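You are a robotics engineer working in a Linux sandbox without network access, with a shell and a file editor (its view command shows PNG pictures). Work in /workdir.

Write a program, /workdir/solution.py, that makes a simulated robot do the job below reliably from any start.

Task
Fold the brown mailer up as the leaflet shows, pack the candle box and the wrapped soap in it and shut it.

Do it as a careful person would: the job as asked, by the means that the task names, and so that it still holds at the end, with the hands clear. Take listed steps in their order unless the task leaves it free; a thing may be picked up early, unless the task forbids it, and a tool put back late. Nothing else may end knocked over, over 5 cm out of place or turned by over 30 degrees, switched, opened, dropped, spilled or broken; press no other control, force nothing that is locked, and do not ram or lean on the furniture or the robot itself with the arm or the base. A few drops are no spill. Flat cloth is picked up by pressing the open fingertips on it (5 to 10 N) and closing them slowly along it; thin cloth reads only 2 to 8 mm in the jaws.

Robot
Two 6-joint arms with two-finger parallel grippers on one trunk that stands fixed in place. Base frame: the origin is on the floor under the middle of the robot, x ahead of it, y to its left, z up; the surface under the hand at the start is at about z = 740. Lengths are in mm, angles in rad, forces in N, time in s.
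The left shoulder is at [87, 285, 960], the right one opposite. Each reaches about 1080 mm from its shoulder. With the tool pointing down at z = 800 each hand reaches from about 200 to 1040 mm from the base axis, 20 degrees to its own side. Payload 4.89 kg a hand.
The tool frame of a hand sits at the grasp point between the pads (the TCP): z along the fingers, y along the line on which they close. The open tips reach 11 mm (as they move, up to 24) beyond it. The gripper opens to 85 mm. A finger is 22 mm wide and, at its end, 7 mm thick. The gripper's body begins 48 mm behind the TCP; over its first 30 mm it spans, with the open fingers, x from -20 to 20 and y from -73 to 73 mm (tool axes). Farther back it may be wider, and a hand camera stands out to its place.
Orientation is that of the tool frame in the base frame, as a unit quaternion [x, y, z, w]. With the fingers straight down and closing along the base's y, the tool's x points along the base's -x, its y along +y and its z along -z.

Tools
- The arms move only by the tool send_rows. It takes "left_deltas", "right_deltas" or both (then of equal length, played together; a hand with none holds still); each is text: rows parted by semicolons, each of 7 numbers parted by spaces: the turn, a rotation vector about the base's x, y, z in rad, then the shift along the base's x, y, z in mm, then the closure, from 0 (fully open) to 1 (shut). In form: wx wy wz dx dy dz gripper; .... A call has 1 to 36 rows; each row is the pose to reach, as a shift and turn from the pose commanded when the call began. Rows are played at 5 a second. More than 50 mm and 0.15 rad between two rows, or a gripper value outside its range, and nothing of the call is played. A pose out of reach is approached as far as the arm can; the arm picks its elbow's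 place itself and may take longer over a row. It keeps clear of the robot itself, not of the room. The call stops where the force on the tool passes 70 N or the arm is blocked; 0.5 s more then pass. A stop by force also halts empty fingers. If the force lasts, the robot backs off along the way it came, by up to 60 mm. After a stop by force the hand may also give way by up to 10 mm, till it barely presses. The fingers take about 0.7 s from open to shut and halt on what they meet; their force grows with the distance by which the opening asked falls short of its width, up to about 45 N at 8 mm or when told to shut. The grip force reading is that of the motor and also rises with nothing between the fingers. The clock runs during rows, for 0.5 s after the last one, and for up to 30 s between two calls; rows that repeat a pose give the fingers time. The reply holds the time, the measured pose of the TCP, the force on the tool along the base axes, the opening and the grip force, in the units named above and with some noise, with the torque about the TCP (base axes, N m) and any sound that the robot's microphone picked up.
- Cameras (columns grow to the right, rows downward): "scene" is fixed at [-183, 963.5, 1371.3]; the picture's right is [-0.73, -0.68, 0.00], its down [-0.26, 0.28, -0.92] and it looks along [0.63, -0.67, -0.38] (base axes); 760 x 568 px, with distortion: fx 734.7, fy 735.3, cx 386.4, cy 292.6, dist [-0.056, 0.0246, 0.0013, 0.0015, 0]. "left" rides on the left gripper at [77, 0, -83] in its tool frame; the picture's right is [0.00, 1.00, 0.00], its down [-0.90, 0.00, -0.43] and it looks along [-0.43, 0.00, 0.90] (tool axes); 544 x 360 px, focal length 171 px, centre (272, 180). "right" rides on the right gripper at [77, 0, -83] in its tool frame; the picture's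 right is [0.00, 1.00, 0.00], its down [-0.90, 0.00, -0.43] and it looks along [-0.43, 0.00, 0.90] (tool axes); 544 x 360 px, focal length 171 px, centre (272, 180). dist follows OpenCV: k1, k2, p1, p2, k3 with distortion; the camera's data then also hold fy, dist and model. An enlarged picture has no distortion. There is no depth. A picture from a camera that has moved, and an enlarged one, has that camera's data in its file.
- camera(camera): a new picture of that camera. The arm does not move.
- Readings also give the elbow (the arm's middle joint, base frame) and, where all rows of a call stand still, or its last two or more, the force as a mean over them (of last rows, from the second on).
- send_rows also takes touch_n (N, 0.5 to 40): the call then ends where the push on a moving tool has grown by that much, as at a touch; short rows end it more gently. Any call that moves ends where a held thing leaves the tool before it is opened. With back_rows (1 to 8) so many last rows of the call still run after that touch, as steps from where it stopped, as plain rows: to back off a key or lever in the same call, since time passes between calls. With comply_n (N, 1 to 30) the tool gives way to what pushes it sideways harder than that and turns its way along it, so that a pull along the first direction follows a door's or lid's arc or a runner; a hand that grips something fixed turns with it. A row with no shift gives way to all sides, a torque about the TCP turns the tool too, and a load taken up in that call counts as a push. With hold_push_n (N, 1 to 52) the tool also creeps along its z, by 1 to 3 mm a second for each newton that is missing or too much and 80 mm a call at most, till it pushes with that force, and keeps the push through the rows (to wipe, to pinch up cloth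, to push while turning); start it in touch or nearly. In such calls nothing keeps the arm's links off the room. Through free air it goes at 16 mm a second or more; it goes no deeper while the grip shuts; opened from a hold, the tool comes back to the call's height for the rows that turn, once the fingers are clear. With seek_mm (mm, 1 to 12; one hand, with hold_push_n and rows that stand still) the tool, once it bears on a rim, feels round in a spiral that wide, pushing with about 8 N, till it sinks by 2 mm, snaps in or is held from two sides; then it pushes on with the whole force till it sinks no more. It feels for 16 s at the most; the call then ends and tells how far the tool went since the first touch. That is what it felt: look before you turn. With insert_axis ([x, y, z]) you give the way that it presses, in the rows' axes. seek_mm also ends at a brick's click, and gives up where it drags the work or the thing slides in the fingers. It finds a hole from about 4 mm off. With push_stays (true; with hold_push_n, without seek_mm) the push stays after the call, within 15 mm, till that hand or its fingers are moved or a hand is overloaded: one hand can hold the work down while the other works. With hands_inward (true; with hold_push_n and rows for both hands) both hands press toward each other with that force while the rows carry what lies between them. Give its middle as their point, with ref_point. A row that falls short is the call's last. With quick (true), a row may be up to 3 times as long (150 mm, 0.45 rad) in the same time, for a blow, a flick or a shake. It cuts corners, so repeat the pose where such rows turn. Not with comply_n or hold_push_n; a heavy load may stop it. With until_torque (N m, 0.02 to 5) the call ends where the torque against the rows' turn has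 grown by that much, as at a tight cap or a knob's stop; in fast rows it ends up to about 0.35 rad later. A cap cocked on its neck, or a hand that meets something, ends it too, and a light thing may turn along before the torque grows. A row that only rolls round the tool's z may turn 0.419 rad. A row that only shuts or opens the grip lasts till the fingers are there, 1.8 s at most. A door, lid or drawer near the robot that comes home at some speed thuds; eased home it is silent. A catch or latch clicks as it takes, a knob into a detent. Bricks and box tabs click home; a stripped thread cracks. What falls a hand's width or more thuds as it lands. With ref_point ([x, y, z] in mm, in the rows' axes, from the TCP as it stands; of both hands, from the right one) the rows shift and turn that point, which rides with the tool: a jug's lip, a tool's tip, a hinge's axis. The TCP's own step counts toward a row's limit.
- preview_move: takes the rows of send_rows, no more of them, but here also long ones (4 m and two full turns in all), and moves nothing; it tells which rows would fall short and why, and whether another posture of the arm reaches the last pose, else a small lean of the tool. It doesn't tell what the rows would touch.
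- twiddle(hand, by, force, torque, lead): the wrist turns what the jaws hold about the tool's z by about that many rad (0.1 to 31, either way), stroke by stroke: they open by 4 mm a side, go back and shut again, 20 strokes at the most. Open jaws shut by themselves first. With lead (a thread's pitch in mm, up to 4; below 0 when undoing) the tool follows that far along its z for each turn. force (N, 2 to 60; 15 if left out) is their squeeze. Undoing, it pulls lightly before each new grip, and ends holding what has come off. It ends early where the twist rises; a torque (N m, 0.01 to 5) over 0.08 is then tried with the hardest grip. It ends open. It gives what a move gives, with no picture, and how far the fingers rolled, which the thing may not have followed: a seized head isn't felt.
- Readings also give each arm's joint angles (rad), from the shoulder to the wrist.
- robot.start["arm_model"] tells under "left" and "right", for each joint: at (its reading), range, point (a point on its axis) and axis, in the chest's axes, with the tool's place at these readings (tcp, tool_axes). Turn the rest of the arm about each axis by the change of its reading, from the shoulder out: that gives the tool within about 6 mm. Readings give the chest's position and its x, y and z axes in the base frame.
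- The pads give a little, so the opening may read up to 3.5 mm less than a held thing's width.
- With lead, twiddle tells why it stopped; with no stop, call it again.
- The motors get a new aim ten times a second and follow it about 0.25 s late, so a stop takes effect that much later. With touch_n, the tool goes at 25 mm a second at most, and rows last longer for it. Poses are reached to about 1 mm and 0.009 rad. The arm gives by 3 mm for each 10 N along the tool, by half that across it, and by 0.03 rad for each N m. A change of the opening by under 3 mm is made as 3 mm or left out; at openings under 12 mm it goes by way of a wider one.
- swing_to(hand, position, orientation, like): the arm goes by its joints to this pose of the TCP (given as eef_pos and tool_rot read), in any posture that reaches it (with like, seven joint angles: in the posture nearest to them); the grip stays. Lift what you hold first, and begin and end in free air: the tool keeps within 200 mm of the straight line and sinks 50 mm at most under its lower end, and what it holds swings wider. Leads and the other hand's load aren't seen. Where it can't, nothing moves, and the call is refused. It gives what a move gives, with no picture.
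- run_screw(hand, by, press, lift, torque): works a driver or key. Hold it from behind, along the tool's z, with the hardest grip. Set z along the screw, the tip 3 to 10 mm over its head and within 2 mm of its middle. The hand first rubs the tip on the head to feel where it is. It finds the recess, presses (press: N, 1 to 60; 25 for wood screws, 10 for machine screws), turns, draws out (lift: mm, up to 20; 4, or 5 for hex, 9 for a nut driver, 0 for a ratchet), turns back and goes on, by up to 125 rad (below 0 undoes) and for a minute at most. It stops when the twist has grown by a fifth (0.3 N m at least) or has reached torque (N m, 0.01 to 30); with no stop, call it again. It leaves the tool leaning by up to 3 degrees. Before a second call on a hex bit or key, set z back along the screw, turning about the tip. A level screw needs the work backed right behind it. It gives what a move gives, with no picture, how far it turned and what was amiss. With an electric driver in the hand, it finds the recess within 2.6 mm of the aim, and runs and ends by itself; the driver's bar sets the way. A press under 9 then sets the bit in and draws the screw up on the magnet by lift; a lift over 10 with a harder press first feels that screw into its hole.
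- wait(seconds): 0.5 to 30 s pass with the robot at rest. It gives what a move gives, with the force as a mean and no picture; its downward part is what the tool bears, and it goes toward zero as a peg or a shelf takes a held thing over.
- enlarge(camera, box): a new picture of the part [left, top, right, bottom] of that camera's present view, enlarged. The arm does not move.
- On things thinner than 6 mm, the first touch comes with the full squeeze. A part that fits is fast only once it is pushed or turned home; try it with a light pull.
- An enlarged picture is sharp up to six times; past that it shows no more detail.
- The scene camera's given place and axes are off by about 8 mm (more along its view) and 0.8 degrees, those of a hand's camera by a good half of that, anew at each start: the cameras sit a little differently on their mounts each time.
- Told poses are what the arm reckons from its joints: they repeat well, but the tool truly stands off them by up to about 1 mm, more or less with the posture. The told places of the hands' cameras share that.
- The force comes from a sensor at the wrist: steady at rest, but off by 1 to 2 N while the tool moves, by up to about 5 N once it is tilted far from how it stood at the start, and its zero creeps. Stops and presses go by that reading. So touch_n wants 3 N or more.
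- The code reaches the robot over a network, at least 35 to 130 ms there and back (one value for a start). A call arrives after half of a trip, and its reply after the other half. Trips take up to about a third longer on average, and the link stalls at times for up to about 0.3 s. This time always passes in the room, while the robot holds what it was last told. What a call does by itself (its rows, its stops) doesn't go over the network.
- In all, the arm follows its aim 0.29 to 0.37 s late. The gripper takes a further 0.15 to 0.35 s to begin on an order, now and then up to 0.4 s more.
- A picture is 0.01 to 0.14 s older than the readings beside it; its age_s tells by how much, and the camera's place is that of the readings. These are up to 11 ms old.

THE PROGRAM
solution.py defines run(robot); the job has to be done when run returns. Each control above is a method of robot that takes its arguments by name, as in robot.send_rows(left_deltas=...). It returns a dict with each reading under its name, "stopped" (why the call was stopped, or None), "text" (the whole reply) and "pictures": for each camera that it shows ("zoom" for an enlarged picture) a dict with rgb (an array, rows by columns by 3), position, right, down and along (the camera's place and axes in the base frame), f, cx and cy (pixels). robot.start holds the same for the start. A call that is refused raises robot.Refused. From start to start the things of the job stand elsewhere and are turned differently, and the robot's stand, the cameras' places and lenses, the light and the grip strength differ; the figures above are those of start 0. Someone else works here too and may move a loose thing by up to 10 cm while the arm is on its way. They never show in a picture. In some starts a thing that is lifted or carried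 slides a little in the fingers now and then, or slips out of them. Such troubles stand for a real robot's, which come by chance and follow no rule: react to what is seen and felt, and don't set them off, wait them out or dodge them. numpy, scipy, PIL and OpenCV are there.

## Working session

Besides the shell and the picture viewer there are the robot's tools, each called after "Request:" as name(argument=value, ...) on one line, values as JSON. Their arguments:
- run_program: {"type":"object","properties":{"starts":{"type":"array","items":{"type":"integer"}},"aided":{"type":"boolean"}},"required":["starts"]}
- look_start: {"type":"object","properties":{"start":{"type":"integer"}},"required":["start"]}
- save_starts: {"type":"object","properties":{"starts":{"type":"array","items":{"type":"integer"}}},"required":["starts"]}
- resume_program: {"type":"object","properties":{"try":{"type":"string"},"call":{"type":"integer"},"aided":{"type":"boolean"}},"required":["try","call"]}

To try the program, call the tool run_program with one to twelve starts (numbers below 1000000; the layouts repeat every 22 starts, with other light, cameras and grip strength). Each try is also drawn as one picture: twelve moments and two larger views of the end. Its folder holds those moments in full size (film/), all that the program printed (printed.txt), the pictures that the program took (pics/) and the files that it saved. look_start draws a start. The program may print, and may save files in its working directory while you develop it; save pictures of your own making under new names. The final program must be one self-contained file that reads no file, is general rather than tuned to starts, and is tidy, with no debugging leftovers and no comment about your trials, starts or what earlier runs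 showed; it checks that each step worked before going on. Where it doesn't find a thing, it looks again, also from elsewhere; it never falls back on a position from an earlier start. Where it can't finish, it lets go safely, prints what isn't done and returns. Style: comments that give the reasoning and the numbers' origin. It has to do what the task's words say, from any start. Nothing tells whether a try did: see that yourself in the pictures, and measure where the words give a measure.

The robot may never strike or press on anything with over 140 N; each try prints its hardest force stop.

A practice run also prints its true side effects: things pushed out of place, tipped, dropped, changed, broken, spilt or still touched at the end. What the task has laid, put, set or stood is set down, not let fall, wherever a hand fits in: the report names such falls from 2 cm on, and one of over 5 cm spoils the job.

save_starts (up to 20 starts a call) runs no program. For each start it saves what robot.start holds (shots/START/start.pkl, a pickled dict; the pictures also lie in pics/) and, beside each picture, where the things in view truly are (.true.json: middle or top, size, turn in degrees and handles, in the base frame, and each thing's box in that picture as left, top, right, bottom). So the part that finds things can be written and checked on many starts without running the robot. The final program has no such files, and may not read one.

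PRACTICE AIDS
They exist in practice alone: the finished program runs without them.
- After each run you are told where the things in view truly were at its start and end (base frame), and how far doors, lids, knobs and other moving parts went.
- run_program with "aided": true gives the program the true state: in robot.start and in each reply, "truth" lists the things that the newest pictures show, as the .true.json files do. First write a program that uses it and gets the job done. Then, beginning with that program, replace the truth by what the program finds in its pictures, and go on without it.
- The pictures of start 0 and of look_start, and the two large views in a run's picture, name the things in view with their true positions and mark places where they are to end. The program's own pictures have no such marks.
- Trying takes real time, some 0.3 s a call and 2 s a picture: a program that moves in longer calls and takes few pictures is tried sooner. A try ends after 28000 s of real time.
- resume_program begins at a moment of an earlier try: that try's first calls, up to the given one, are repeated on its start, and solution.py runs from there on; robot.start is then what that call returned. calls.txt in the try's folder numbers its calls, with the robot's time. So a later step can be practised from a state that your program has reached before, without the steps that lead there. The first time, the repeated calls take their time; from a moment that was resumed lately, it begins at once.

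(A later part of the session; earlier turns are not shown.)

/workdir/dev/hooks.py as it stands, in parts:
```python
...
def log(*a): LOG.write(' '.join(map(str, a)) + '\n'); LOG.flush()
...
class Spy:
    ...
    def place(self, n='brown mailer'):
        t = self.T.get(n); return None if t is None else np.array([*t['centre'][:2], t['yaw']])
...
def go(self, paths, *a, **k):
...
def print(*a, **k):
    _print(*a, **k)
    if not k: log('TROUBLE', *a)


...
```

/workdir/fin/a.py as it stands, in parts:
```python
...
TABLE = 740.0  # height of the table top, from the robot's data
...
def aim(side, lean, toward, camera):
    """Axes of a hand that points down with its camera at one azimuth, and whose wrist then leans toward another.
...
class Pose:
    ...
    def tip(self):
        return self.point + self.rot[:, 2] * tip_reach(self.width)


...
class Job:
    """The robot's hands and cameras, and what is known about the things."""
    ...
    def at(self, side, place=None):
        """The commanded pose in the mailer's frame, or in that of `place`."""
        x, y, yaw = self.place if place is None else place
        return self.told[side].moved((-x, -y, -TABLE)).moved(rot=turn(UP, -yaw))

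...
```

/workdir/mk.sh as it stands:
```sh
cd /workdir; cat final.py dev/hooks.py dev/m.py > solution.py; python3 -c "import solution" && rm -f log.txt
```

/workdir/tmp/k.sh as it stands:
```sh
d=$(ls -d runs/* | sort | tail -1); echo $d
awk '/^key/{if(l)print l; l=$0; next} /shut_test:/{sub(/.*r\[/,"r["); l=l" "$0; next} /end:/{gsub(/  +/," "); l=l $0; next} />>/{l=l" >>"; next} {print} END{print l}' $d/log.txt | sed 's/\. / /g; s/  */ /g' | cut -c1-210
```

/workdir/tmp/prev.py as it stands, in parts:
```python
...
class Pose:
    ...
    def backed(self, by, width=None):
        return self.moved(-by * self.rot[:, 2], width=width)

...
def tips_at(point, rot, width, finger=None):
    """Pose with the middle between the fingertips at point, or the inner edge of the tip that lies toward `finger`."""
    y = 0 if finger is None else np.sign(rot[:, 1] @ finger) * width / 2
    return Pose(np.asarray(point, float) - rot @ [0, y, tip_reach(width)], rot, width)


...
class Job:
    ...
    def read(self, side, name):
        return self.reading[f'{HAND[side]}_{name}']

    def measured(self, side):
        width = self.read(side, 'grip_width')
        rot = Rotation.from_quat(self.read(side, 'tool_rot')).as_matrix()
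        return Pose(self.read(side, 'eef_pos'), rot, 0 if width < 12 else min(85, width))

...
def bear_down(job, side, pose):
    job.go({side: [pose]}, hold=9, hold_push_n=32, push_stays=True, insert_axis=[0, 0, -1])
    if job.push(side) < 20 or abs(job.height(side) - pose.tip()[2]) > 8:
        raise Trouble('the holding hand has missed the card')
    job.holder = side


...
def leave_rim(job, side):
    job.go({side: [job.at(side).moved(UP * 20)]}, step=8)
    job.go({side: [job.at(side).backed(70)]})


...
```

```bash
cd /workdir; sh tmp/k.sh
```

```text
runs/068_start2210
RESUME ('064_start2210', 13)
STEP 13 shut the lid from call 272 t=733
 hold_rim:7 #273 l[-113 -18 70] F[-0 -0 2] w60 g0 (0) d[1 -2 0] Lt=94 Lw=91 Lo=90 Li=86 L=26 F=90 B=90 T=40 Rw=93 Rt=94 Ri=86 Ro=90
 bear_down:2 #274 l[-112 -17 63] F[-0 -3 33] w62 g11 (0) d[2 -1 0] 
 r[15 -5 183] F[-1 1 -1] w85 g0 (33) d[2 -1 0] 
key [24 42 62 85 10.] r[15 -12 170] F[-2 1 -1] w85 g0 (33) d[2 -1 0] end: off pad 6.4 past 9.6 alpha 85 | crease past 14 | rear tip: r 92 off 2.6 | L 26 T 40 B 90
key [24 42 60 85 10.] r[15 -10 169] F[-1 1 -1] w85 g0 (33) d[2 -1 0] end: off pad 3.9 past 9.3 alpha 84 | crease past 15 | rear tip: r 90 off 3.1 | L 26 T 40 B 90
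key [24 42 58 85 10.] r[15 -9 168] F[-1 1 0] w85 g0 (33) d[2 -1 0] end: off pad 2.3 past 9.3 alpha 83 | crease past 16 | rear tip: r 87 off 2.5 | L 25 T 40 B 90
key [24 42 56 85 10.] r[15 -8 166] F[0 1 0] w85 g0 (33) d[2 -1 0] T=44 L=24 end: off pad 2.4 past 9.5 alpha 80 | crease past 19 | rear tip: r 85 off 0.2 | L 24 T 44 B 90
key [24 42 54 85 10.] r[15 -7 165] F[-2 -0 2] w86 g0 (33) d[2 -1 0] end: off pad 2.6 past 10.0 alpha 78 | crease past 21 | rear tip: r 84 off -1.5 | L 23 T 46 B 90
key [27 57 54 85 9.] r[15 -11 154] F[-3 0 2] w86 g0 (33) d[2 -1 0] T=58 L=26 end: off pad 2.3 past 10.8 alpha 72 | crease past 28 | rear tip: r 79 off -1.1 | L 26 T 58 B 89
key [29 71 54 85 8.] r[15 -12 141] F[-3 -0 3] w86 g1 (33) d[2 -1 0] T=71 L=28 end: off pad 2.3 past 11.2 alpha 63 | crease past 35 | rear tip: r 71 off -1.2 | L 28 T 71 B 89
key [32 86 54 85 6.] r[15 -10 128] F[1 -2 4] w86 g0 (32) d[2 -1 0] T=84 L=30 end: off pad 2.1 past 12.1 alpha 53 | crease past 44 | rear tip: r 61 off -1.0 | L 30 T 84 B 89
key [ 34 100 54 85 5.] r[15 -3 117] F[-0 -0 8] w87 g4 (32) d[2 -1 0] T=97 end: off pad 2.4 past 12.2 alpha 42 | crease past 53 | rear tip: r 50 off 1.3 | L 31 T 97 B 89
key [ 34 103 52 81 4.] >> r[15 -4 114] F[0 -0 2] w81 g1 (33) d[2 -1 0] T=104 L=34 end: off pad -1.6 past -0.2 alpha 29 | crease past 47 | rear tip: r 47 off 2.2 | L 34 T 104 B 91
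key [ 34 106 50 78 2.] r[15 -3 115] F[1 -2 2] w79 g1 (33) d[2 -1 0] end: off pad -1.6 past -0.1 alpha 28 | crease past 48 | rear tip: r 48 off 1.3 | L 34 T 105 B 90
key [ 34 109 48 74 1.] r[15 -1 116] F[-2 -1 1] w74 g2 (33) d[2 -1 0] T=108 end: off pad -1.6 past -0.4 alpha 25 | crease past 48 | rear tip: r 49 off -0.5 | L 32 T 108 B 90
key [ 34 112 46 70 0.] r[15 1 117] F[-1 1 3] w70 g3 (33) d[2 -1 0] T=111 L=31 end: off pad -1.7 past -1.2 alpha 23 | crease past 49 | rear tip: r 51 off -0.8 | L 31 T 111 B 90
key [ 34 114 43 66 0.] r[15 3 118] F[-2 2 0] w66 g4 (33) d[2 -1 0] T=115 L=29 end: off pad -2.1 past -3.6 alpha 18 | crease past 48 | rear tip: r 51 off -0.5 | L 29 T 115 B 91
key [ 34 117 40 62 0.] r[15 4 120] F[-1 3 -1] w62 g4 (33) d[2 -1 0] T=117 end: off pad -2.4 past -6.7 alpha 15 | crease past 45 | rear tip: r 53 off -0.8 | L 28 T 117 B 91
key [ 34 120 36 58 0.] r[15 4 121] F[-0 4 -1] w58 g4 (33) d[2 -2 0] T=120 end: off pad -3.6 past -10.4 alpha 11 | crease past 43 | rear tip: r 54 off 0.0 | L 29 T 120 B 91
key [ 34 122 33 54 0.] r[15 5 124] F[0 2 -0] w54 g4 (33) d[2 -2 0] T=122 end: off pad -3.0 past -13.8 alpha 7 | crease past 40 | rear tip: r 57 off -0.3 | L 29 T 122 B 91
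key [ 48 122 32 54 0.] r[15 -7 110] F[-0 2 4] w54 g4 (33) d[2 -2 0] L=42 end: off pad -2.6 past -14.0 alpha 7 | crease past 39 | rear tip: r 57 off -0.6 | L 42 T 122 B 91
key [ 62 122 32 54 0.] r[15 -16 93] F[-2 1 5] w54 g6 (33) d[2 -2 0] L=56 end: off pad -2.3 past -13.9 alpha 7 | crease past 40 | rear tip: r 57 off -0.8 | L 56 T 122 B 91
key [ 67 117 31 54 0] r[15 -20 87] F[-3 6 3] w55 g6 (33) d[2 -2 0] T=119 L=61 end: off pad -3.0 past -14.0 alpha 10 | crease past 39 | rear tip: r 59 off -0.8 | L 61 T 119 B 91
key [ 72 111 27 54 0] >> r[15 -26 82] F[0 0 6] w54 g5 (33) d[2 -2 -1] T=114 L=66 end: off pad -4.8 past -18.8 alpha 11 | crease past 34 | rear tip: r 62 off -0.9 | L 66 T 114 B 91
key [ 76 106 22 54 0] r[15 -28 79] F[1 2 6] w55 g6 (32) d[2 -2 -1] T=112 L=70 end: off pad -4.2 past -23.1 alpha 9 | crease past 30 | rear tip: r 62 off -0.9 | L 70 T 112 B 91
```

```bash
cd /workdir; cat runs/063_start2206/printed.txt; head -5 runs/063_start2206/calls.txt | cut -c1-300; grep -n -i 'stop' runs/063_start2206/calls.txt | cut -c1-260 | head -60
```

```text
Trying to fold the right ears: the holding hand has lost the card.
Trying to fold the right wing: the holding hand has lost the card.
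Trying to fold the right wing: the fold has not taken.
The mailer is folded, packed and shut.
1 1.9 s send_rows
2 2.0 s camera
3 2.2 s camera
4 6.8 s send_rows
5 6.9 s camera
```

```bash
cd /workdir; awk '{printf "%s:%s%s ", $1,$2,($4=="camera"?"c":"")}' runs/063_start2206/calls.txt | fold -w 200; echo; sed -n '/STEP 4/,/STEP 5/p' runs/064_start2206/log.txt | cut -c1-170; sed -n '/STEP 11/,/STEP 12/p' runs/064_start2206/log.txt | cut -c1-170
```

```text
1:1.9 2:2.0c 3:2.2c 4:6.8 5:6.9c 6:8.5 7:10.2 8:12.5 9:13.9 10:16.4 11:17.9 12:19.9 13:22.0 14:24.7 15:24.9c 16:27.0 17:28.8 18:31.1 19:32.4 20:34.5 21:36.1 22:38.0 23:40.1 24:43.0 25:44.5 26:46.9 27:
50.2 28:52.5 29:54.2 30:54.4c 31:54.5c 32:57.2 33:58.5 34:60.8 35:64.2 36:66.5 37:68.2 38:68.4c 39:68.5c 40:70.8 41:70.9c 42:71.0c 43:76.1 44:76.2c 45:76.4c 46:81.8 47:81.9c 48:82.0c 49:84.6 50:84.7c 
51:84.9c 52:87.9 53:88.0c 54:88.2c 55:92.6 56:95.3 57:99.5 58:102.2 59:105.7 60:107.5 61:108.6 62:110.1 63:113.2 64:119.0 65:122.9 66:125.4 67:126.6 68:130.0 69:130.1c 70:130.2c 71:134.9 72:136.9 73:1
38.0 74:142.1 75:143.8 76:145.6 77:147.9 78:149.1 79:152.8 80:155.5 81:161.1 82:165.0 83:166.3 84:167.4 85:168.7 86:172.5 87:175.2 88:180.6 89:183.7 90:187.8 91:191.8 92:196.3 93:197.7 94:199.0 95:202
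.3 96:202.4c 97:202.6c 98:209.7 99:213.4 100:215.3 101:216.4 102:218.2 103:220.7 104:222.1 105:226.2 106:226.4c 107:226.5c 108:231.4 109:234.8 110:238.0 111:245.2 112:248.5 113:251.7 114:257.9 115:259
.8 116:262.0 117:264.1 118:265.4 119:266.4 120:268.6 121:270.7 122:273.7 123:273.8c 124:274.0c 125:279.6 126:282.4 127:285.6 128:292.7 129:296.0 130:298.8 131:305.5 132:309.0 133:310.4 134:311.5 135:3
12.9 136:315.1 137:315.3c 138:315.4c 139:321.1 140:323.8 141:327.0 142:334.4 143:338.6 144:341.6 145:348.3 146:352.7 147:354.0 148:355.1 149:356.4 150:359.4 151:359.5c 152:359.7c 153:365.8 154:367.7 1
55:368.8 156:372.3 157:375.7 158:379.8 159:381.3 160:382.7 161:386.0 162:392.7 163:396.4 164:399.4 165:401.7 166:435.2 167:441.6 168:442.8 169:446.5 170:448.2 171:451.4 172:452.7 173:453.7 174:455.9 1
75:457.9 176:459.0 177:460.9 178:462.8 179:465.4 180:467.3 181:470.2 182:473.8 183:477.1 184:478.8 185:480.5 186:482.9 187:484.2 188:487.5 189:487.6c 190:487.8c 191:495.8 192:497.7 193:499.0 194:502.5
 195:505.8 196:509.9 197:511.3 198:512.4 199:515.8 200:522.5 201:526.2 202:532.5 203:535.7 204:537.6 205:545.6 206:547.1 207:549.0 208:551.4 209:553.1 210:556.0 211:559.6 212:562.7 213:564.4 214:566.2
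 215:568.3 216:569.6 217:573.0 218:573.1c 219:573.2c 220:581.0 221:581.2c 222:583.3 223:585.1 224:587.4 225:588.7 226:596.7 227:598.4 228:600.1 229:602.2 230:603.4 231:603.5c 232:605.2 233:608.5 234:6
08.7c 235:608.8c 236:616.9 237:617.0c 238:618.6 239:620.3 240:622.6 241:624.0 242:629.9 243:631.6 244:633.5 245:635.7 246:637.4 247:637.5c 248:639.3 249:642.6 250:642.8c 251:642.9c 252:648.8 253:651.5
 254:653.6 255:660.2 256:665.4 257:666.7 258:667.8 259:668.9 260:673.1 261:673.3c 262:673.4c 263:679.7 264:683.2 265:685.1 266:687.0 267:689.2 268:690.7 269:691.6 270:692.6 271:693.5 272:694.4 273:695
.3 274:696.3 275:698.0 276:700.1 277:702.3 278:705.9 279:706.0c 280:706.2c 281:717.4 282:720.2 283:723.2 284:730.6 285:735.0 286:736.4 287:737.5 288:738.6 289:742.8 290:742.9c 291:743.1c 292:749.8 293
:752.5 294:757.5 295:759.4 296:762.1 297:764.9 298:767.6 299:770.4 300:771.9 301:773.8 302:775.2 303:776.5 304:777.6 305:781.6 306:781.7c 307:781.9c 308:790.5 309:793.2 310:797.3 311:803.3 312:806.2 3
13:808.2 314:809.8 315:812.0 316:814.7 317:817.0 318:818.4 319:819.7 320:820.9 321:824.2 322:824.3c 323:824.5c 
STEP 4 fold the right ears from call 97 t=204
  drag:2 #98 l[-291 -29 209] F[0 0 -1] w84 g0 (0) d[-1 -2 0] 
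  grip_front:5 #99 l[-45 -66 38] F[-0 1 -1] w60 g0 (1) d[-1 -2 0] 
  grip_front:6 #100 l[-45 -62 39] F[0 -0 3] w3 g53 (0) d[-3 -1 0] F=90 B=75
  grip_front:8 #101 l[-46 -61 38] F[-3 -1 6] w3 g53 (1) d[-4 0 0] 
  drag:6 #102 l[-45 -62 38] F[-1 -2 5] w3 g52 (1) d[-4 -1 0] 
  let_go:2 #103 l[-46 -62 40] F[-0 1 -2] w40 g0 (1) d[-4 -1 0] F=75
  let_go:3 #104 l[-84 -60 116] F[0 0 -2] w40 g0 (1) d[-4 -1 0] 
  look:7 #105 r[290 -30 209] F[-1 -1 1] w85 g0 | l[-289 -30 211] F[-0 1 -1] w85 g0 d[-4 -1 0] 
  LOOK look 680.8 2.9 -89.8 err 1.8 -1.1 0.2 B=75/74 F=74/75 L=-0/1 Rbe=-8/-7 Lbe=-8/-7 Rfe=0/-1 Lfe=0/-1
  hold_down:1 #108 l[-44 -8 6] F[1 0 -1] w60 g0 (1) d[-1 -2 -0] 
  bear_down:2 #109 l[-44 -8 2] F[-2 -8 34] w61 g12 (1) d[-1 -2 -0] 
  fold_ears:6 #110 r[133 103 17] F[-1 -1 2] w0 g42 (33) d[-1 -2 -0] 
  fold_ears:7 #111 r[68 48 28] F[-1 -1 2] w0 g41 (33) d[-1 -2 -0] Rbe=162 B=65
  fold_ears:8 #112 r[207 19 105] F[-2 -1 2] w0 g42 (33) d[-1 -2 -0] Rbe=87
  fold_ears:6 #113 r[133 -103 15] F[-1 -1 2] w0 g42 (34) d[-1 -2 -0] 
  fold_ears:7 #114 r[68 -48 29] F[0 -0 2] w0 g41 (33) d[-1 -1 -0] Rfe=158 F=66
  fold_ears:8 #115 r[202 -42 108] F[-2 -1 1] w0 g42 (31) d[-1 -1 -0] Rfe=82
      >> stopped in row 3 (left hand): the held thing left the tool; the commanded pose is now the measured one
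  let_up:2 #117 l[-43 -8 22] F[1 -0 -0] w59 g0 (2) d[-1 -1 -0] 
  let_up:3 #118 l[-44 -8 123] F[0 0 -0] w59 g0 (1) d[-1 -1 -0] 
  look:7 #119 r[291 -30 210] F[-1 -2 0] w85 g0 | l[-290 -30 210] F[1 0 -0] w85 g0 d[-1 -1 -0] 
  LOOK look 681.5 4.0 -90.0 err 1.5 0.0 0.0 Rbe=84/87 Rfe=79/82 B=68/65 F=64/66 L=-3/1 Lbe=-11/-7 Lfe=0/-1
STEP 5 fold the left ears from call 121 t=270
STEP 11 fold the right wing from call 245 t=646
  hold_rim:7 #246 l[-113 -18 69] F[-0 0 -1] w60 g0 (0) d[-1 -1 -0] 
  bear_down:2 #247 l[-111 -18 64] F[-0 -3 32] w62 g11 (1) d[-1 -1 -0] 
  fold_wing:5 #248 r[136 90 119] F[-1 -1 1] w0 g47 (32) d[-1 -1 -0] 
  fold_wing:6 #249 r[62 52 122] F[-0 -2 0] w0 g46 (32) d[-1 -2 -0] Rw=170 L=-5
  fold_wing:7 #250 r[181 34 173] F[-2 -2 1] w0 g46 (32) d[-1 -1 -0] Rw=90
      >> stopped in row 3 (left hand): the held thing left the tool; the commanded pose is now the measured one
  leave_rim:1 #252 l[-111 -18 83] F[-0 1 -1] w60 g0 (1) d[-1 -1 -0] 
  leave_rim:2 #253 l[-132 -18 150] F[1 0 -1] w60 g0 (1) d[-1 -1 -0] 
  look:7 #254 r[291 -30 210] F[-1 -1 0] w85 g0 | l[-290 -30 210] F[1 0 -1] w84 g0 d[-1 -1 -0] 
  LOOK look 683.2 0.5 -90.0 err 1.2 -0.5 0.0 Rw=90/90 Lw=95/94 Lo=92/90 Lt=101/94 Li=85/86 Ro=91/90 Rt=103/94 Ri=85/86 Lbe=90/90 Lfe=90/90 Rbe=90/90 Rfe=89/90 B=90/89 F=8
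STEP 12 crease the tuck flap from call 256 t=679
```

```bash
cd /workdir; cat > solution.py <<'EOF'
def run(robot):
    print(robot.start['text'])
EOF
```

```text
(no output)
```

Request:
resume_program(try="063_start2206", call=114)

```text
start 2206: the program ran to its end; ended at 258 s after 0 calls; force stops 0; side effects: farm mailer right front ear is still touched; farm mailer is still touched; picture: runs/069_start2206/film.png
truly, at the start (base frame, mm): brown mailer middle [723.0, 77.0, 741.0], turned -99.0 degrees; candle box middle [856.0, 368.0, 749.0], turned -36.0 degrees; brown mailer inside top [727.0, 76.0, 743.0], turned -99.0 degrees; wrapped soap middle [705.0, -262.0, 750.0], turned -110.0 degrees; brown mailer right inner wall middle [692.0, -130.0, 741.0], turned to 0.0 degrees (shut 90.0, open 0.0); brown mailer left inner wall middle [754.0, 284.0, 741.0], turned to 0.0 degrees (shut 90.0, open 0.0); brown mailer left front ear middle [652.0, 221.0, 741.0], turned to -0.0 degrees (shut 90.0, open 0.0); brown mailer left wall top middle [749.0, 250.0, 741.0], turned to 0.0 degrees (shut 90.0, open 0.0); brown mailer right wall top middle [697.0, -96.0, 741.0], turned to 0.0 degrees (shut 90.0, open 0.0); brown mailer left outer wall middle [744.0, 215.0, 741.0], turned to 0.0 degrees (shut 90.0, open 0.0); brown mailer right outer wall middle [702.0, -62.0, 741.0], turned to 0.0 degrees (shut 90.0, open 0.0); brown mailer right back ear middle [794.0, -68.0, 741.0], turned to 0.0 degrees (shut 90.0, open 0.0); brown mailer right front ear middle [613.0, -40.0, 741.0], turned to -0.0 degrees (shut 90.0, open 0.0); brown mailer left back ear middle [833.0, 194.0, 741.0], turned to 0.0 degrees (shut 90.0, open 0.0); brown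 mailer front wall middle [631.0, 91.0, 741.0], turned to 0.0 degrees (shut 90.0, open 0.0); brown mailer right lid wing middle [888.0, -70.0, 741.0], turned to 0.0 degrees (shut 90.0, open 0.0)
truly, at the end (base frame, mm): brown mailer middle [680.0, 2.0, 741.0], turned -90.0 degrees; candle box middle [869.0, 550.0, 749.0], turned -35.0 degrees; brown mailer inside top [684.0, 2.0, 743.0], turned -90.0 degrees; wrapped soap middle [713.0, -404.0, 750.0], turned -110.0 degrees; brown mailer right front ear middle [618.0, -78.0, 774.0], turned to 152.7 degrees (shut 90.0, open 0.0); brown mailer front wall middle [606.0, 2.0, 770.0], turned to 67.0 degrees (shut 90.0, open 0.0); brown mailer right outer wall middle [680.0, -138.0, 742.0], turned to 0.1 degrees (shut 90.0, open 0.0); brown mailer right back ear middle [728.0, -105.0, 780.0], turned to 85.7 degrees (shut 90.0, open 0.0); brown mailer left outer wall middle [680.0, 142.0, 742.0], turned to 0.1 degrees (shut 90.0, open 0.0); brown mailer back wall middle [754.0, 2.0, 770.0], turned to 66.3 degrees (shut 90.0, open 0.0); brown mailer right wall top middle [680.0, -173.0, 742.0], turned to -0.0 degrees (shut 90.0, open 0.0); brown mailer left front ear middle [606.0, 134.0, 769.0], turned to -1.2 degrees (shut 90.0, open 0.0); brown mailer left back ear middle [756.0, 135.0, 768.0], turned to -6.9 degrees (shut 90.0, open 0.0); brown mailer left wall top middle [679.0, 177.0, 742.0], turned to -0.3 degrees (shut 90.0, open 0.0); brown mailer right inner wall middle [680.0, -207.0, 742.0], turned to 0.0 degrees (shut 90.0, open 0.0); brown mailer left inner wall middle [679.0, 211.0, 742.0], turned to 0.3 degrees (shut 90.0, open 0.0)
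truly, parts that move: brown mailer right inner wall turns from 90 (shut) to 0 (open) degrees: 0 at the start, 0 to 0.1 on the way, 0 at the end; brown mailer left inner wall turns from 90 (shut) to 0 (open) degrees: 0 at the start, 0 to 1.5 on the way, 0.3 at the end; brown mailer left front ear turns from 90 (shut) to 0 (open) degrees: -0 at the start, -10.6 to -0 on the way, -1.2 at the end; brown mailer left wall top turns from 90 (shut) to 0 (open) degrees: 0 at the start, -0.3 to 1.8 on the way, -0.3 at the end; brown mailer right wall top turns from 90 (shut) to 0 (open) degrees: 0 at the start, 0 to 0 on the way, -0 at the end; brown mailer left outer wall turns from 90 (shut) to 0 (open) degrees: 0 at the start, 0 to 2.3 on the way, 0.1 at the end; brown mailer right outer wall turns from 90 (shut) to 0 (open) degrees: 0 at the start, 0 to 0.5 on the way, 0.1 at the end; brown mailer right back ear turns from 90 (shut) to 0 (open) degrees: 0 at the start, -18.5 to 163.6 on the way, 85.7 at the end
time: 257.9
left_eef_pos: [674.8, 46.6, 735.8]
left_tool_rot: [-0.003, 1.0, -0.001, 0.003]
left_ft_force: [2.3, -2.3, 10.0]
left_still pressing with: 32
left_torque: [0.02, 0.12, -0.01]
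left_grip_width: 68.0
left_gripper_force: 10.5
left_joint angles: [0.358, 0.843, 0.0, 1.473, 2.321, 1.571, 0.363]
left_elbow: [355.0, 302.0, 1243.1]
right_eef_pos: [645.1, -74.5, 792.1]
right_tool_rot: [-0.003, 0.982, 0.138, -0.132]
right_ft_force: [0.2, -0.3, 1.6]
right_torque: [-0.02, -0.11, -0.04]
right_grip_width: 0.0
right_gripper_force: 42.2
right_joint angles: [0.216, 0.733, 0.0, 1.492, 2.016, 1.244, 0.178]
right_elbow: [336.0, -351.9, 1275.9]
right joints allow a turn about the tool's z of: [2.793, -3.142]
chest position: [-0.4, -0.1, 959.9]
chest axes: [[1.0, -0.0001, 0.0002], [0.0001, 1.0, 0.0], [-0.0002, 0.0, 1.0]]
stopped in row 28 (left hand): the held thing left the tool; the commanded pose is now the measured one
```

Request:
resume_program(try="063_start2206", call=266)

```text
start 2206: the program ran to its end; ended at 687 s after 0 calls; force stops 0; side effects: farm mailer left side is still touched; picture: runs/070_start2206/film.png
truly, at the start (base frame, mm): brown mailer middle [723.0, 77.0, 741.0], turned -99.0 degrees; candle box middle [856.0, 368.0, 749.0], turned -36.0 degrees; brown mailer inside top [727.0, 76.0, 743.0], turned -99.0 degrees; wrapped soap middle [705.0, -262.0, 750.0], turned -110.0 degrees; brown mailer right inner wall middle [692.0, -130.0, 741.0], turned to 0.0 degrees (shut 90.0, open 0.0); brown mailer left inner wall middle [754.0, 284.0, 741.0], turned to 0.0 degrees (shut 90.0, open 0.0); brown mailer left front ear middle [652.0, 221.0, 741.0], turned to -0.0 degrees (shut 90.0, open 0.0); brown mailer left wall top middle [749.0, 250.0, 741.0], turned to 0.0 degrees (shut 90.0, open 0.0); brown mailer right wall top middle [697.0, -96.0, 741.0], turned to 0.0 degrees (shut 90.0, open 0.0);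 brown mailer left outer wall middle [744.0, 215.0, 741.0], turned to 0.0 degrees (shut 90.0, open 0.0); brown mailer right outer wall middle [702.0, -62.0, 741.0], turned to 0.0 degrees (shut 90.0, open 0.0); brown mailer right back ear middle [794.0, -68.0, 741.0], turned to 0.0 degrees (shut 90.0, open 0.0); brown mailer right front ear middle [613.0, -40.0, 741.0], turned to -0.0 degrees (shut 90.0, open 0.0); brown mailer left back ear middle [833.0, 194.0, 741.0], turned to 0.0 degrees (shut 90.0, open 0.0); brown mailer front wall middle [631.0, 91.0, 741.0], turned to 0.0 degrees (shut 90.0, open 0.0); brown mailer right lid wing middle [888.0, -70.0, 741.0], turned to 0.0 degrees (shut 90.0, open 0.0)
truly, at the end (base frame, mm): brown mailer middle [685.0, -5.0, 741.0], turned -89.0 degrees; candle box middle [679.0, -2.0, 752.0], turned -87.0 degrees; brown mailer inside top [689.0, -5.0, 743.0], turned -89.0 degrees; wrapped soap middle [679.0, -5.0, 771.0], turned -88.0 degrees; brown mailer left outer wall middle [683.0, 104.0, 773.0], turned to 89.6 degrees (shut 90.0, open 0.0); brown mailer left wall top middle [683.0, 100.0, 804.0], turned to 93.4 degrees (shut 90.0, open 0.0); brown mailer left front ear middle [648.0, 99.0, 772.0], turned to 89.5 degrees (shut 90.0, open 0.0); brown mailer left inner wall middle [683.0, 96.0, 773.0], turned to 86.0 degrees (shut 90.0, open 0.0); brown mailer right lid wing middle [751.0, -124.0, 865.0], turned to -1.4 degrees (shut 90.0, open 0.0); brown mailer left back ear middle [717.0, 101.0, 772.0], turned to 89.5 degrees (shut 90.0, open 0.0); brown mailer left lid wing middle [723.0, 93.0, 866.0], turned to 89.7 degrees (shut 90.0, open 0.0); brown mailer front wall middle [623.0, -6.0, 773.0], turned to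 89.6 degrees (shut 90.0, open 0.0); brown mailer right back ear middle [721.0, -109.0, 772.0], turned to 89.5 degrees (shut 90.0, open 0.0); brown mailer right wall top middle [687.0, -110.0, 804.0], turned to 94.1 degrees (shut 90.0, open 0.0); brown mailer lid middle [748.0, -4.0, 864.0], turned to -0.8 degrees (shut 90.0, open 0.0); brown mailer back wall middle [747.0, -4.0, 773.0], turned to 89.5 degrees (shut 90.0, open 0.0)
truly, parts that move: brown mailer right inner wall turns from 90 (shut) to 0 (open) degrees: 0 at the start, 0 to 110.3 on the way, 85.3 at the end; brown mailer left inner wall turns from 90 (shut) to 0 (open) degrees: 0 at the start, 0 to 108.3 on the way, 86 at the end; brown mailer left front ear turns from 90 (shut) to 0 (open) degrees: -0 at the start, -1.2 to 160 on the way, 89.5 at the end; brown mailer left wall top turns from 90 (shut) to 0 (open) degrees: 0 at the start, -0.3 to 98.3 on the way, 93.4 at the end; brown mailer right wall top turns from 90 (shut) to 0 (open) degrees: 0 at the start, 0 to 94.1 on the way, 94.1 at the end; brown mailer left outer wall turns from 90 (shut) to 0 (open) degrees: 0 at the start, 0 to 90.4 on the way, 89.6 at the end; brown mailer right outer wall turns from 90 (shut) to 0 (open) degrees: 0 at the start, 0 to 90.4 on the way, 89.6 at the end; brown mailer right back ear turns from 90 (shut) to 0 (open) degrees: 0 at the start, 0 to 161.4 on the way, 89.5 at the end
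time: 687.0
left_eef_pos: [664.7, 121.3, 790.0]
left_tool_rot: [0.693, 0.706, -0.104, 0.105]
left_ft_force: [0.2, 0.7, -0.8]
left_mean force: [0.32, 0.74, -0.78]
left_still pressing with: 32
left_torque: [-0.08, 0.1, -0.01]
left_grip_width: 59.3
left_gripper_force: 0.1
left_joint angles: [0.152, 0.653, 0.0, 1.719, 2.424, 1.278, -1.393]
left_elbow: [314.1, 374.1, 1298.0]
right_eef_pos: [796.5, -144.5, 883.9]
right_tool_rot: [-0.012, 0.939, 0.26, -0.224]
right_ft_force: [-1.6, 0.6, 0.8]
right_mean force: [-1.38, 0.64, 1.08]
right_torque: [-0.15, -0.23, -0.08]
right_grip_width: 39.9
right_gripper_force: 0.1
right_joint angles: [0.03, 1.047, 0.0, 0.667, 1.22, 1.054, -0.131]
right_elbow: [427.8, -401.9, 1173.0]
right joints allow a turn about the tool's z of: [3.142, -2.793]
chest position: [-0.2, 0.0, 959.9]
chest axes: [[1.0, 0.0, 0.0], [0.0, 1.0, 0.0], [0.0, 0.0, 1.0]]
```

```bash
cd /workdir; for d in $(ls -d runs/* | sort | tail -2); do echo $d; cat $d/printed.txt | cut -c1-300; done
```

```text
runs/069_start2206
time: 257.9
left_eef_pos: [674.8, 46.6, 735.8]
left_tool_rot: [-0.003, 1.0, -0.001, 0.003]
left_ft_force: [2.3, -2.3, 10.0]
left_still pressing with: 32
left_torque: [0.02, 0.12, -0.01]
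left_grip_width: 68.0
left_gripper_force: 10.5
left_joint angles: [0.358, 0.843, 0.0, 1.473, 2.321, 1.571, 0.363]
left_elbow: [355.0, 302.0, 1243.1]
right_eef_pos: [645.1, -74.5, 792.1]
right_tool_rot: [-0.003, 0.982, 0.138, -0.132]
right_ft_force: [0.2, -0.3, 1.6]
right_torque: [-0.02, -0.11, -0.04]
right_grip_width: 0.0
right_gripper_force: 42.2
right_joint angles: [0.216, 0.733, 0.0, 1.492, 2.016, 1.244, 0.178]
right_elbow: [336.0, -351.9, 1275.9]
right joints allow a turn about the tool's z of: [2.793, -3.142]
chest position: [-0.4, -0.1, 959.9]
chest axes: [[1.0, -0.0001, 0.0002], [0.0001, 1.0, 0.0], [-0.0002, 0.0, 1.0]]
stopped in row 28 (left hand): the held thing left the tool; the commanded pose is now the measured one
runs/070_start2206
time: 687.0
left_eef_pos: [664.7, 121.3, 790.0]
left_tool_rot: [0.693, 0.706, -0.104, 0.105]
left_ft_force: [0.2, 0.7, -0.8]
left_mean force: [0.32, 0.74, -0.78]
left_still pressing with: 32
left_torque: [-0.08, 0.1, -0.01]
left_grip_width: 59.3
left_gripper_force: 0.1
left_joint angles: [0.152, 0.653, 0.0, 1.719, 2.424, 1.278, -1.393]
left_elbow: [314.1, 374.1, 1298.0]
right_eef_pos: [796.5, -144.5, 883.9]
right_tool_rot: [-0.012, 0.939, 0.26, -0.224]
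right_ft_force: [-1.6, 0.6, 0.8]
right_mean force: [-1.38, 0.64, 1.08]
right_torque: [-0.15, -0.23, -0.08]
right_grip_width: 39.9
right_gripper_force: 0.1
right_joint angles: [0.03, 1.047, 0.0, 0.667, 1.22, 1.054, -0.131]
right_elbow: [427.8, -401.9, 1173.0]
right joints allow a turn about the tool's z of: [3.142, -2.793]
chest position: [-0.2, 0.0, 959.9]
chest axes: [[1.0, 0.0, 0.0], [0.0, 1.0, 0.0], [0.0, 0.0, 1.0]]
```

```bash
cd /workdir; cat > solution.py <<'EOF'
def run(robot):
    keep = ('time', 'left_eef', 'left_ft', 'left_grip', 'left_still', 'stop')
    def show(o): print(' | '.join(l for l in o['text'].split('\n') if l.startswith(keep)), [(t['centre'], t['yaw']) for t in o.get('truth') or [] if t['name'] == 'brown mailer'])
    show(robot.start)
    for k in range(4): show(robot.wait(seconds=0.6))
EOF
```

```text
(no output)
```

Request:
resume_program(try="063_start2206", call=114)

```text
start 2206: the program ran to its end; ended at 263 s after 4 calls; force stops 0; side effects: farm mailer right front ear is still touched; farm mailer is still touched; picture: runs/071_start2206/film.png
truly, at the start (base frame, mm): brown mailer middle [723.0, 77.0, 741.0], turned -99.0 degrees; candle box middle [856.0, 368.0, 749.0], turned -36.0 degrees; brown mailer inside top [727.0, 76.0, 743.0], turned -99.0 degrees; wrapped soap middle [705.0, -262.0, 750.0], turned -110.0 degrees; brown mailer right inner wall middle [692.0, -130.0, 741.0], turned to 0.0 degrees (shut 90.0, open 0.0); brown mailer left inner wall middle [754.0, 284.0, 741.0], turned to 0.0 degrees (shut 90.0, open 0.0); brown mailer left front ear middle [652.0, 221.0, 741.0], turned to -0.0 degrees (shut 90.0, open 0.0); brown mailer left wall top middle [749.0, 250.0, 741.0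], turned to 0.0 degrees (shut 90.0, open 0.0); brown mailer right wall top middle [697.0, -96.0, 741.0], turned to 0.0 degrees (shut 90.0, open 0.0); brown mailer left outer wall middle [744.0, 215.0, 741.0], turned to 0.0 degrees (shut 90.0, open 0.0); brown mailer right outer wall middle [702.0, -62.0, 741.0], turned to 0.0 degrees (shut 90.0, open 0.0); brown mailer right back ear middle [794.0, -68.0, 741.0], turned to 0.0 degrees (shut 90.0, open 0.0); brown mailer right front ear middle [613.0, -40.0, 741.0], turned to -0.0 degrees (shut 90.0, open 0.0); brown mailer left back ear middle [833.0, 194.0, 741.0], turned to 0.0 degrees (shut 90.0, open 0.0); brown mailer front wall middle [631.0, 91.0, 741.0], turned to 0.0 degrees (shut 90.0, open 0.0); brown mailer right lid wing middle [888.0, -70.0, 741.0], turned to 0.0 degrees (shut 90.0, open 0.0)
truly, at the end (base frame, mm): brown mailer middle [680.0, 2.0, 741.0], turned -90.0 degrees; candle box middle [869.0, 550.0, 749.0], turned -35.0 degrees; brown mailer inside top [684.0, 2.0, 743.0], turned -90.0 degrees; wrapped soap middle [713.0, -404.0, 750.0], turned -110.0 degrees; brown mailer right front ear middle [618.0, -78.0, 774.0], turned to 152.3 degrees (shut 90.0, open 0.0); brown mailer front wall middle [606.0, 2.0, 770.0], turned to 66.9 degrees (shut 90.0, open 0.0); brown mailer right outer wall middle [680.0, -138.0, 742.0], turned to 0.1 degrees (shut 90.0, open 0.0); brown mailer right back ear middle [728.0, -105.0, 780.0], turned to 85.7 degrees (shut 90.0, open 0.0); brown mailer left outer wall middle [680.0, 142.0, 742.0], turned to 0.1 degrees (shut 90.0, open 0.0); brown mailer back wall middle [754.0, 2.0, 770.0], turned to 66.3 degrees (shut 90.0, open 0.0); brown mailer right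 wall top middle [680.0, -173.0, 742.0], turned to -0.0 degrees (shut 90.0, open 0.0); brown mailer left front ear middle [606.0, 134.0, 769.0], turned to -1.2 degrees (shut 90.0, open 0.0); brown mailer left back ear middle [756.0, 135.0, 768.0], turned to -6.9 degrees (shut 90.0, open 0.0); brown mailer left wall top middle [679.0, 177.0, 742.0], turned to -0.3 degrees (shut 90.0, open 0.0); brown mailer right inner wall middle [680.0, -207.0, 742.0], turned to 0.0 degrees (shut 90.0, open 0.0); brown mailer left inner wall middle [679.0, 211.0, 742.0], turned to 0.3 degrees (shut 90.0, open 0.0)
truly, parts that move: brown mailer right inner wall turns from 90 (shut) to 0 (open) degrees: 0 at the start, 0 to 0 on the way, 0 at the end; brown mailer left inner wall turns from 90 (shut) to 0 (open) degrees: 0 at the start, 0 to 0.3 on the way, 0.3 at the end; brown mailer left front ear turns from 90 (shut) to 0 (open) degrees: -0 at the start, -1.2 to -0 on the way, -1.2 at the end; brown mailer left wall top turns from 90 (shut) to 0 (open) degrees: 0 at the start, -0.3 to 0 on the way, -0.3 at the end; brown mailer right wall top turns from 90 (shut) to 0 (open) degrees: 0 at the start, 0 to 0 on the way, -0 at the end; brown mailer left outer wall turns from 90 (shut) to 0 (open) degrees: 0 at the start, 0 to 0.1 on the way, 0.1 at the end; brown mailer right outer wall turns from 90 (shut) to 0 (open) degrees: 0 at the start, 0 to 0.1 on the way, 0.1 at the end; brown mailer right back ear turns from 90 (shut) to 0 (open) degrees: 0 at the start, 0 to 85.7 on the way, 85.7 at the end
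time: 257.9 | left_eef_pos: [674.8, 46.6, 735.8] | left_ft_force: [2.3, -2.3, 10.0] | left_still pressing with: 32 | left_grip_width: 68.0 | left_gripper_force: 10.5 | stopped in row 28 (left hand): the held thing left the tool; the commanded pose is now the measured one []
time: 259.1 | left_eef_pos: [674.8, 46.6, 736.3] | left_ft_force: [1.9, -2.1, 11.5] | left_still pressing with: 32 | left_grip_width: 68.0 | left_gripper_force: 21.4 []
time: 260.4 | left_eef_pos: [674.8, 46.6, 736.3] | left_ft_force: [1.8, -2.0, 11.8] | left_still pressing with: 32 | left_grip_width: 68.0 | left_gripper_force: 21.9 []
time: 261.6 | left_eef_pos: [674.8, 46.9, 736.3] | left_ft_force: [1.6, -1.9, 11.6] | left_still pressing with: 32 | left_grip_width: 68.0 | left_gripper_force: 21.4 []
time: 262.8 | left_eef_pos: [674.8, 46.9, 736.3] | left_ft_force: [1.6, -2.2, 11.7] | left_still pressing with: 32 | left_grip_width: 68.0 | left_gripper_force: 21.2 []
```

Request:
resume_program(try="063_start2206", call=264, aided=true)

```text
start 2206: the program ran to its end; ended at 688 s after 4 calls; force stops 0; side effects: farm mailer left side is still touched; picture: runs/072_start2206/film.png
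truly, at the start (base frame, mm): brown mailer middle [723.0, 77.0, 741.0], turned -99.0 degrees; candle box middle [856.0, 368.0, 749.0], turned -36.0 degrees; brown mailer inside top [727.0, 76.0, 743.0], turned -99.0 degrees; wrapped soap middle [705.0, -262.0, 750.0], turned -110.0 degrees; brown mailer right inner wall middle [692.0, -130.0, 741.0], turned to 0.0 degrees (shut 90.0, open 0.0); brown mailer left inner wall middle [754.0, 284.0, 741.0], turned to 0.0 degrees (shut 90.0, open 0.0); brown mailer left front ear middle [652.0, 221.0, 741.0], turned to -0.0 degrees (shut 90.0, open 0.0); brown mailer left wall top middle [749.0, 250.0, 741.0], turned to 0.0 degrees (shut 90.0, open 0.0); brown mailer right wall top middle [697.0, -96.0, 741.0], turned to 0.0 degrees (shut 90.0, open 0.0); brown mailer left outer wall middle [744.0, 215.0, 741.0], turned to 0.0 degrees (shut 90.0, open 0.0); brown mailer right outer wall middle [702.0, -62.0, 741.0], turned to 0.0 degrees (shut 90.0, open 0.0); brown mailer right back ear middle [794.0, -68.0, 741.0], turned to 0.0 degrees (shut 90.0, open 0.0); brown mailer right front ear middle [613.0, -40.0, 741.0], turned to -0.0 degrees (shut 90.0, open 0.0); brown mailer left back ear middle [833.0, 194.0, 741.0], turned to 0.0 degrees (shut 90.0, open 0.0); brown mailer front wall middle [631.0, 91.0, 741.0], turned to 0.0 degrees (shut 90.0, open 0.0); brown mailer right lid wing middle [888.0, -70.0, 741.0], turned to 0.0 degrees (shut 90.0, open 0.0)
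truly, at the end (base frame, mm): brown mailer middle [685.0, -5.0, 741.0], turned -89.0 degrees; candle box middle [680.0, -2.0, 752.0], turned -88.0 degrees; brown mailer inside top [689.0, -5.0, 743.0], turned -89.0 degrees; wrapped soap middle [680.0, -5.0, 771.0], turned -88.0 degrees; brown mailer left outer wall middle [683.0, 103.0, 773.0], turned to 89.6 degrees (shut 90.0, open 0.0); brown mailer left front ear middle [649.0, 99.0, 772.0], turned to 89.5 degrees (shut 90.0, open 0.0); brown mailer left wall top middle [683.0, 100.0, 804.0], turned to 93.3 degrees (shut 90.0, open 0.0); brown mailer left inner wall middle [683.0, 96.0, 773.0], turned to 86.0 degrees (shut 90.0, open 0.0); brown mailer left back ear middle [717.0, 101.0, 772.0], turned to 89.5 degrees (shut 90.0, open 0.0); brown mailer left lid wing middle [723.0, 93.0, 866.0], turned to 89.7 degrees (shut 90.0, open 0.0); brown mailer front wall middle [624.0, -6.0, 773.0], turned to 89.6 degrees (shut 90.0, open 0.0); brown mailer back wall middle [747.0, -4.0, 773.0], turned to 89.5 degrees (shut 90.0, open 0.0); brown mailer lid middle [749.0, -4.0, 864.0], turned to -0.8 degrees (shut 90.0, open 0.0); brown mailer right lid wing middle [752.0, -124.0, 865.0], turned to -1.4 degrees (shut 90.0, open 0.0); brown mailer tuck flap middle [750.0, -4.0, 952.0], turned to 1.0 degrees (shut 90.0, open 0.0); brown mailer right front ear middle [653.0, -111.0, 772.0], turned to 89.5 degrees (shut 90.0, open 0.0)
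truly, parts that move: brown mailer right inner wall turns from 90 (shut) to 0 (open) degrees: 0 at the start, 0 to 110.3 on the way, 85.2 at the end; brown mailer left inner wall turns from 90 (shut) to 0 (open) degrees: 0 at the start, 0 to 108.3 on the way, 86 at the end; brown mailer left front ear turns from 90 (shut) to 0 (open) degrees: -0 at the start, -1.2 to 160 on the way, 89.5 at the end; brown mailer left wall top turns from 90 (shut) to 0 (open) degrees: 0 at the start, -0.3 to 98.3 on the way, 93.3 at the end; brown mailer right wall top turns from 90 (shut) to 0 (open) degrees: 0 at the start, 0 to 0 on the way, 0 at the end; brown mailer left outer wall turns from 90 (shut) to 0 (open) degrees: 0 at the start, 0 to 90.4 on the way, 89.6 at the end; brown mailer right outer wall turns from 90 (shut) to 0 (open) degrees: 0 at the start, 0 to 90.4 on the way, 89.6 at the end; brown mailer right back ear turns from 90 (shut) to 0 (open) degrees: 0 at the start, 0 to 161.4 on the way, 89.5 at the end
time: 683.2 | left_eef_pos: [665.5, 121.4, 820.7] | left_ft_force: [-5.4, 1.7, 33.4] | left_still pressing with: 32 | left_grip_width: 59.7 | left_gripper_force: 12.2 [([685.0, 3.0, 741.0], -89.0)]
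time: 684.4 | left_eef_pos: [665.3, 122.1, 800.0] | left_ft_force: [1.6, 1.0, 10.3] | left_still pressing with: 32 | left_grip_width: 65.7 | left_gripper_force: 5.2 [([684.0, 2.0, 741.0], -89.0)]
time: 685.6 | left_eef_pos: [664.2, 121.6, 790.0] | left_ft_force: [0.4, -0.1, -0.8] | left_still pressing with: 32 | left_grip_width: 60.0 | left_gripper_force: 0.2 [([685.0, -5.0, 741.0], -89.0)]
time: 686.9 | left_eef_pos: [664.2, 121.6, 790.0] | left_ft_force: [0.4, -0.2, -0.7] | left_still pressing with: 32 | left_grip_width: 60.0 | left_gripper_force: 0.0 [([685.0, -5.0, 741.0], -89.0)]
time: 688.1 | left_eef_pos: [664.2, 121.6, 790.0] | left_ft_force: [0.7, -0.3, -0.5] | left_still pressing with: 32 | left_grip_width: 60.0 | left_gripper_force: 0.0 [([685.0, -5.0, 741.0], -89.0)]
```

```bash
cd /workdir; for d in $(ls -d runs/* | sort | tail -2); do echo $d; cat $d/printed.txt | cut -c1-300; done
```

```text
runs/071_start2206
time: 257.9 | left_eef_pos: [674.8, 46.6, 735.8] | left_ft_force: [2.3, -2.3, 10.0] | left_still pressing with: 32 | left_grip_width: 68.0 | left_gripper_force: 10.5 | stopped in row 28 (left hand): the held thing left the tool; the commanded pose is now the measured one []
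time: 259.1 | left_eef_pos: [674.8, 46.6, 736.3] | left_ft_force: [1.9, -2.1, 11.5] | left_still pressing with: 32 | left_grip_width: 68.0 | left_gripper_force: 21.4 []
time: 260.4 | left_eef_pos: [674.8, 46.6, 736.3] | left_ft_force: [1.8, -2.0, 11.8] | left_still pressing with: 32 | left_grip_width: 68.0 | left_gripper_force: 21.9 []
time: 261.6 | left_eef_pos: [674.8, 46.9, 736.3] | left_ft_force: [1.6, -1.9, 11.6] | left_still pressing with: 32 | left_grip_width: 68.0 | left_gripper_force: 21.4 []
time: 262.8 | left_eef_pos: [674.8, 46.9, 736.3] | left_ft_force: [1.6, -2.2, 11.7] | left_still pressing with: 32 | left_grip_width: 68.0 | left_gripper_force: 21.2 []
runs/072_start2206
time: 683.2 | left_eef_pos: [665.5, 121.4, 820.7] | left_ft_force: [-5.4, 1.7, 33.4] | left_still pressing with: 32 | left_grip_width: 59.7 | left_gripper_force: 12.2 [([685.0, 3.0, 741.0], -89.0)]
time: 684.4 | left_eef_pos: [665.3, 122.1, 800.0] | left_ft_force: [1.6, 1.0, 10.3] | left_still pressing with: 32 | left_grip_width: 65.7 | left_gripper_force: 5.2 [([684.0, 2.0, 741.0], -89.0)]
time: 685.6 | left_eef_pos: [664.2, 121.6, 790.0] | left_ft_force: [0.4, -0.1, -0.8] | left_still pressing with: 32 | left_grip_width: 60.0 | left_gripper_force: 0.2 [([685.0, -5.0, 741.0], -89.0)]
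time: 686.9 | left_eef_pos: [664.2, 121.6, 790.0] | left_ft_force: [0.4, -0.2, -0.7] | left_still pressing with: 32 | left_grip_width: 60.0 | left_gripper_force: 0.0 [([685.0, -5.0, 741.0], -89.0)]
time: 688.1 | left_eef_pos: [664.2, 121.6, 790.0] | left_ft_force: [0.7, -0.3, -0.5] | left_still pressing with: 32 | left_grip_width: 60.0 | left_gripper_force: 0.0 [([685.0, -5.0, 741.0], -89.0)]
```

```bash
cd /workdir; cat > dev/m.py <<'EOF'


def run(robot):
    spy = Spy(robot); spy.shown = {}; job = Job(spy); side = -1
    for lean, x, y in ((17, 111.5, -18), (17, 113, -18), (17, 114.5, -18), (17, 116, -18), (17, 110, -18), (12, 111.5, -18), (12, 114.5, -18), (12, 117, -18)):
        job.place = spy.place()
        log('TEST', lean, x, y)
        pose = tips_at([side * x, y, 65], aim(side, lean, 0, 0), 60)
        job.go({side: [pose.backed(70), pose.backed(5)]})
        try:
            bear_down(job, side, pose)
            for k in range(2): job.go({1: [job.at(1)]}, hold=12); log('      left', np.round(job.measured(side).tip() - [*spy.place()[:2], TABLE], 1).tolist(), job.read(side, 'ft_force'))
        except Trouble as t: log('TROUBLE', t)
        leave_rim(job, side)
EOF
sh mk.sh
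```

```text
(no output)
```

Request:
resume_program(try="063_start2206", call=262, aided=true)

```text
start 2206: the program ran to its end; ended at 792 s after 56 calls; force stops 0; side effects: none; picture: runs/073_start2206/film.png
truly, at the start (base frame, mm): brown mailer middle [723.0, 77.0, 741.0], turned -99.0 degrees; candle box middle [856.0, 368.0, 749.0], turned -36.0 degrees; brown mailer inside top [727.0, 76.0, 743.0], turned -99.0 degrees; wrapped soap middle [705.0, -262.0, 750.0], turned -110.0 degrees; brown mailer right inner wall middle [692.0, -130.0, 741.0], turned to 0.0 degrees (shut 90.0, open 0.0); brown mailer left inner wall middle [754.0, 284.0, 741.0], turned to 0.0 degrees (shut 90.0, open 0.0); brown mailer left front ear middle [652.0, 221.0, 741.0], turned to -0.0 degrees (shut 90.0, open 0.0); brown mailer left wall top middle [749.0, 250.0, 741.0], turned to 0.0 degrees (shut 90.0, open 0.0); brown mailer right wall top middle [697.0, -96.0, 741.0], turned to 0.0 degrees (shut 90.0, open 0.0); brown mailer left outer wall middle [744.0, 215.0, 741.0], turned to 0.0 degrees (shut 90.0, open 0.0); brown mailer right outer wall middle [702.0, -62.0, 741.0], turned to 0.0 degrees (shut 90.0, open 0.0); brown mailer right back ear middle [794.0, -68.0, 741.0], turned to 0.0 degrees (shut 90.0, open 0.0); brown mailer right front ear middle [613.0, -40.0, 741.0], turned to -0.0 degrees (shut 90.0, open 0.0); brown mailer left back ear middle [833.0, 194.0, 741.0], turned to 0.0 degrees (shut 90.0, open 0.0); brown mailer front wall middle [631.0, 91.0, 741.0], turned to 0.0 degrees (shut 90.0, open 0.0); brown mailer right lid wing middle [888.0, -70.0, 741.0], turned to 0.0 degrees (shut 90.0, open 0.0)
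truly, at the end (base frame, mm): brown mailer middle [684.0, 3.0, 741.0], turned -89.0 degrees; candle box middle [679.0, 4.0, 752.0], turned -88.0 degrees; brown mailer inside top [688.0, 3.0, 743.0], turned -89.0 degrees; wrapped soap middle [679.0, 1.0, 771.0], turned -88.0 degrees; brown mailer left lid wing middle [723.0, 101.0, 866.0], turned to 89.8 degrees (shut 90.0, open 0.0); brown mailer left wall top middle [682.0, 108.0, 804.0], turned to 93.7 degrees (shut 90.0, open 0.0); brown mailer left outer wall middle [682.0, 112.0, 773.0], turned to 89.6 degrees (shut 90.0, open 0.0); brown mailer left inner wall middle [682.0, 104.0, 773.0], turned to 85.6 degrees (shut 90.0, open 0.0); brown mailer lid middle [748.0, 4.0, 864.0], turned to -1.2 degrees (shut 90.0, open 0.0); brown mailer tuck flap middle [750.0, 4.0, 952.0], turned to 1.0 degrees (shut 90.0, open 0.0); brown mailer front wall middle [622.0, 2.0, 773.0], turned to 89.6 degrees (shut 90.0, open 0.0); brown mailer back wall middle [746.0, 4.0, 773.0], turned to 89.4 degrees (shut 90.0, open 0.0); brown mailer right lid wing middle [751.0, -116.0, 865.0], turned to -1.4 degrees (shut 90.0, open 0.0); brown mailer right wall top middle [686.0, -102.0, 804.0], turned to 94.1 degrees (shut 90.0, open 0.0); brown mailer right outer wall middle [686.0, -106.0, 773.0], turned to 89.6 degrees (shut 90.0, open 0.0); brown mailer right front ear middle [651.0, -103.0, 772.0], turned to 89.5 degrees (shut 90.0, open 0.0)
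truly, parts that move: brown mailer right inner wall turns from 90 (shut) to 0 (open) degrees: 0 at the start, 0 to 110.3 on the way, 85.3 at the end; brown mailer left inner wall turns from 90 (shut) to 0 (open) degrees: 0 at the start, 0 to 108.3 on the way, 85.6 at the end; brown mailer left front ear turns from 90 (shut) to 0 (open) degrees: -0 at the start, -1.2 to 160 on the way, 89.5 at the end; brown mailer left wall top turns from 90 (shut) to 0 (open) degrees: 0 at the start, -0.3 to 98.3 on the way, 93.7 at the end; brown mailer right wall top turns from 90 (shut) to 0 (open) degrees: 0 at the start, 0 to 94.1 on the way, 94.1 at the end; brown mailer left outer wall turns from 90 (shut) to 0 (open) degrees: 0 at the start, 0 to 90.4 on the way, 89.6 at the end; brown mailer right outer wall turns from 90 (shut) to 0 (open) degrees: 0 at the start, 0 to 90.4 on the way, 89.6 at the end; brown mailer right back ear turns from 90 (shut) to 0 (open) degrees: 0 at the start, 0 to 161.4 on the way, 89.5 at the end
```

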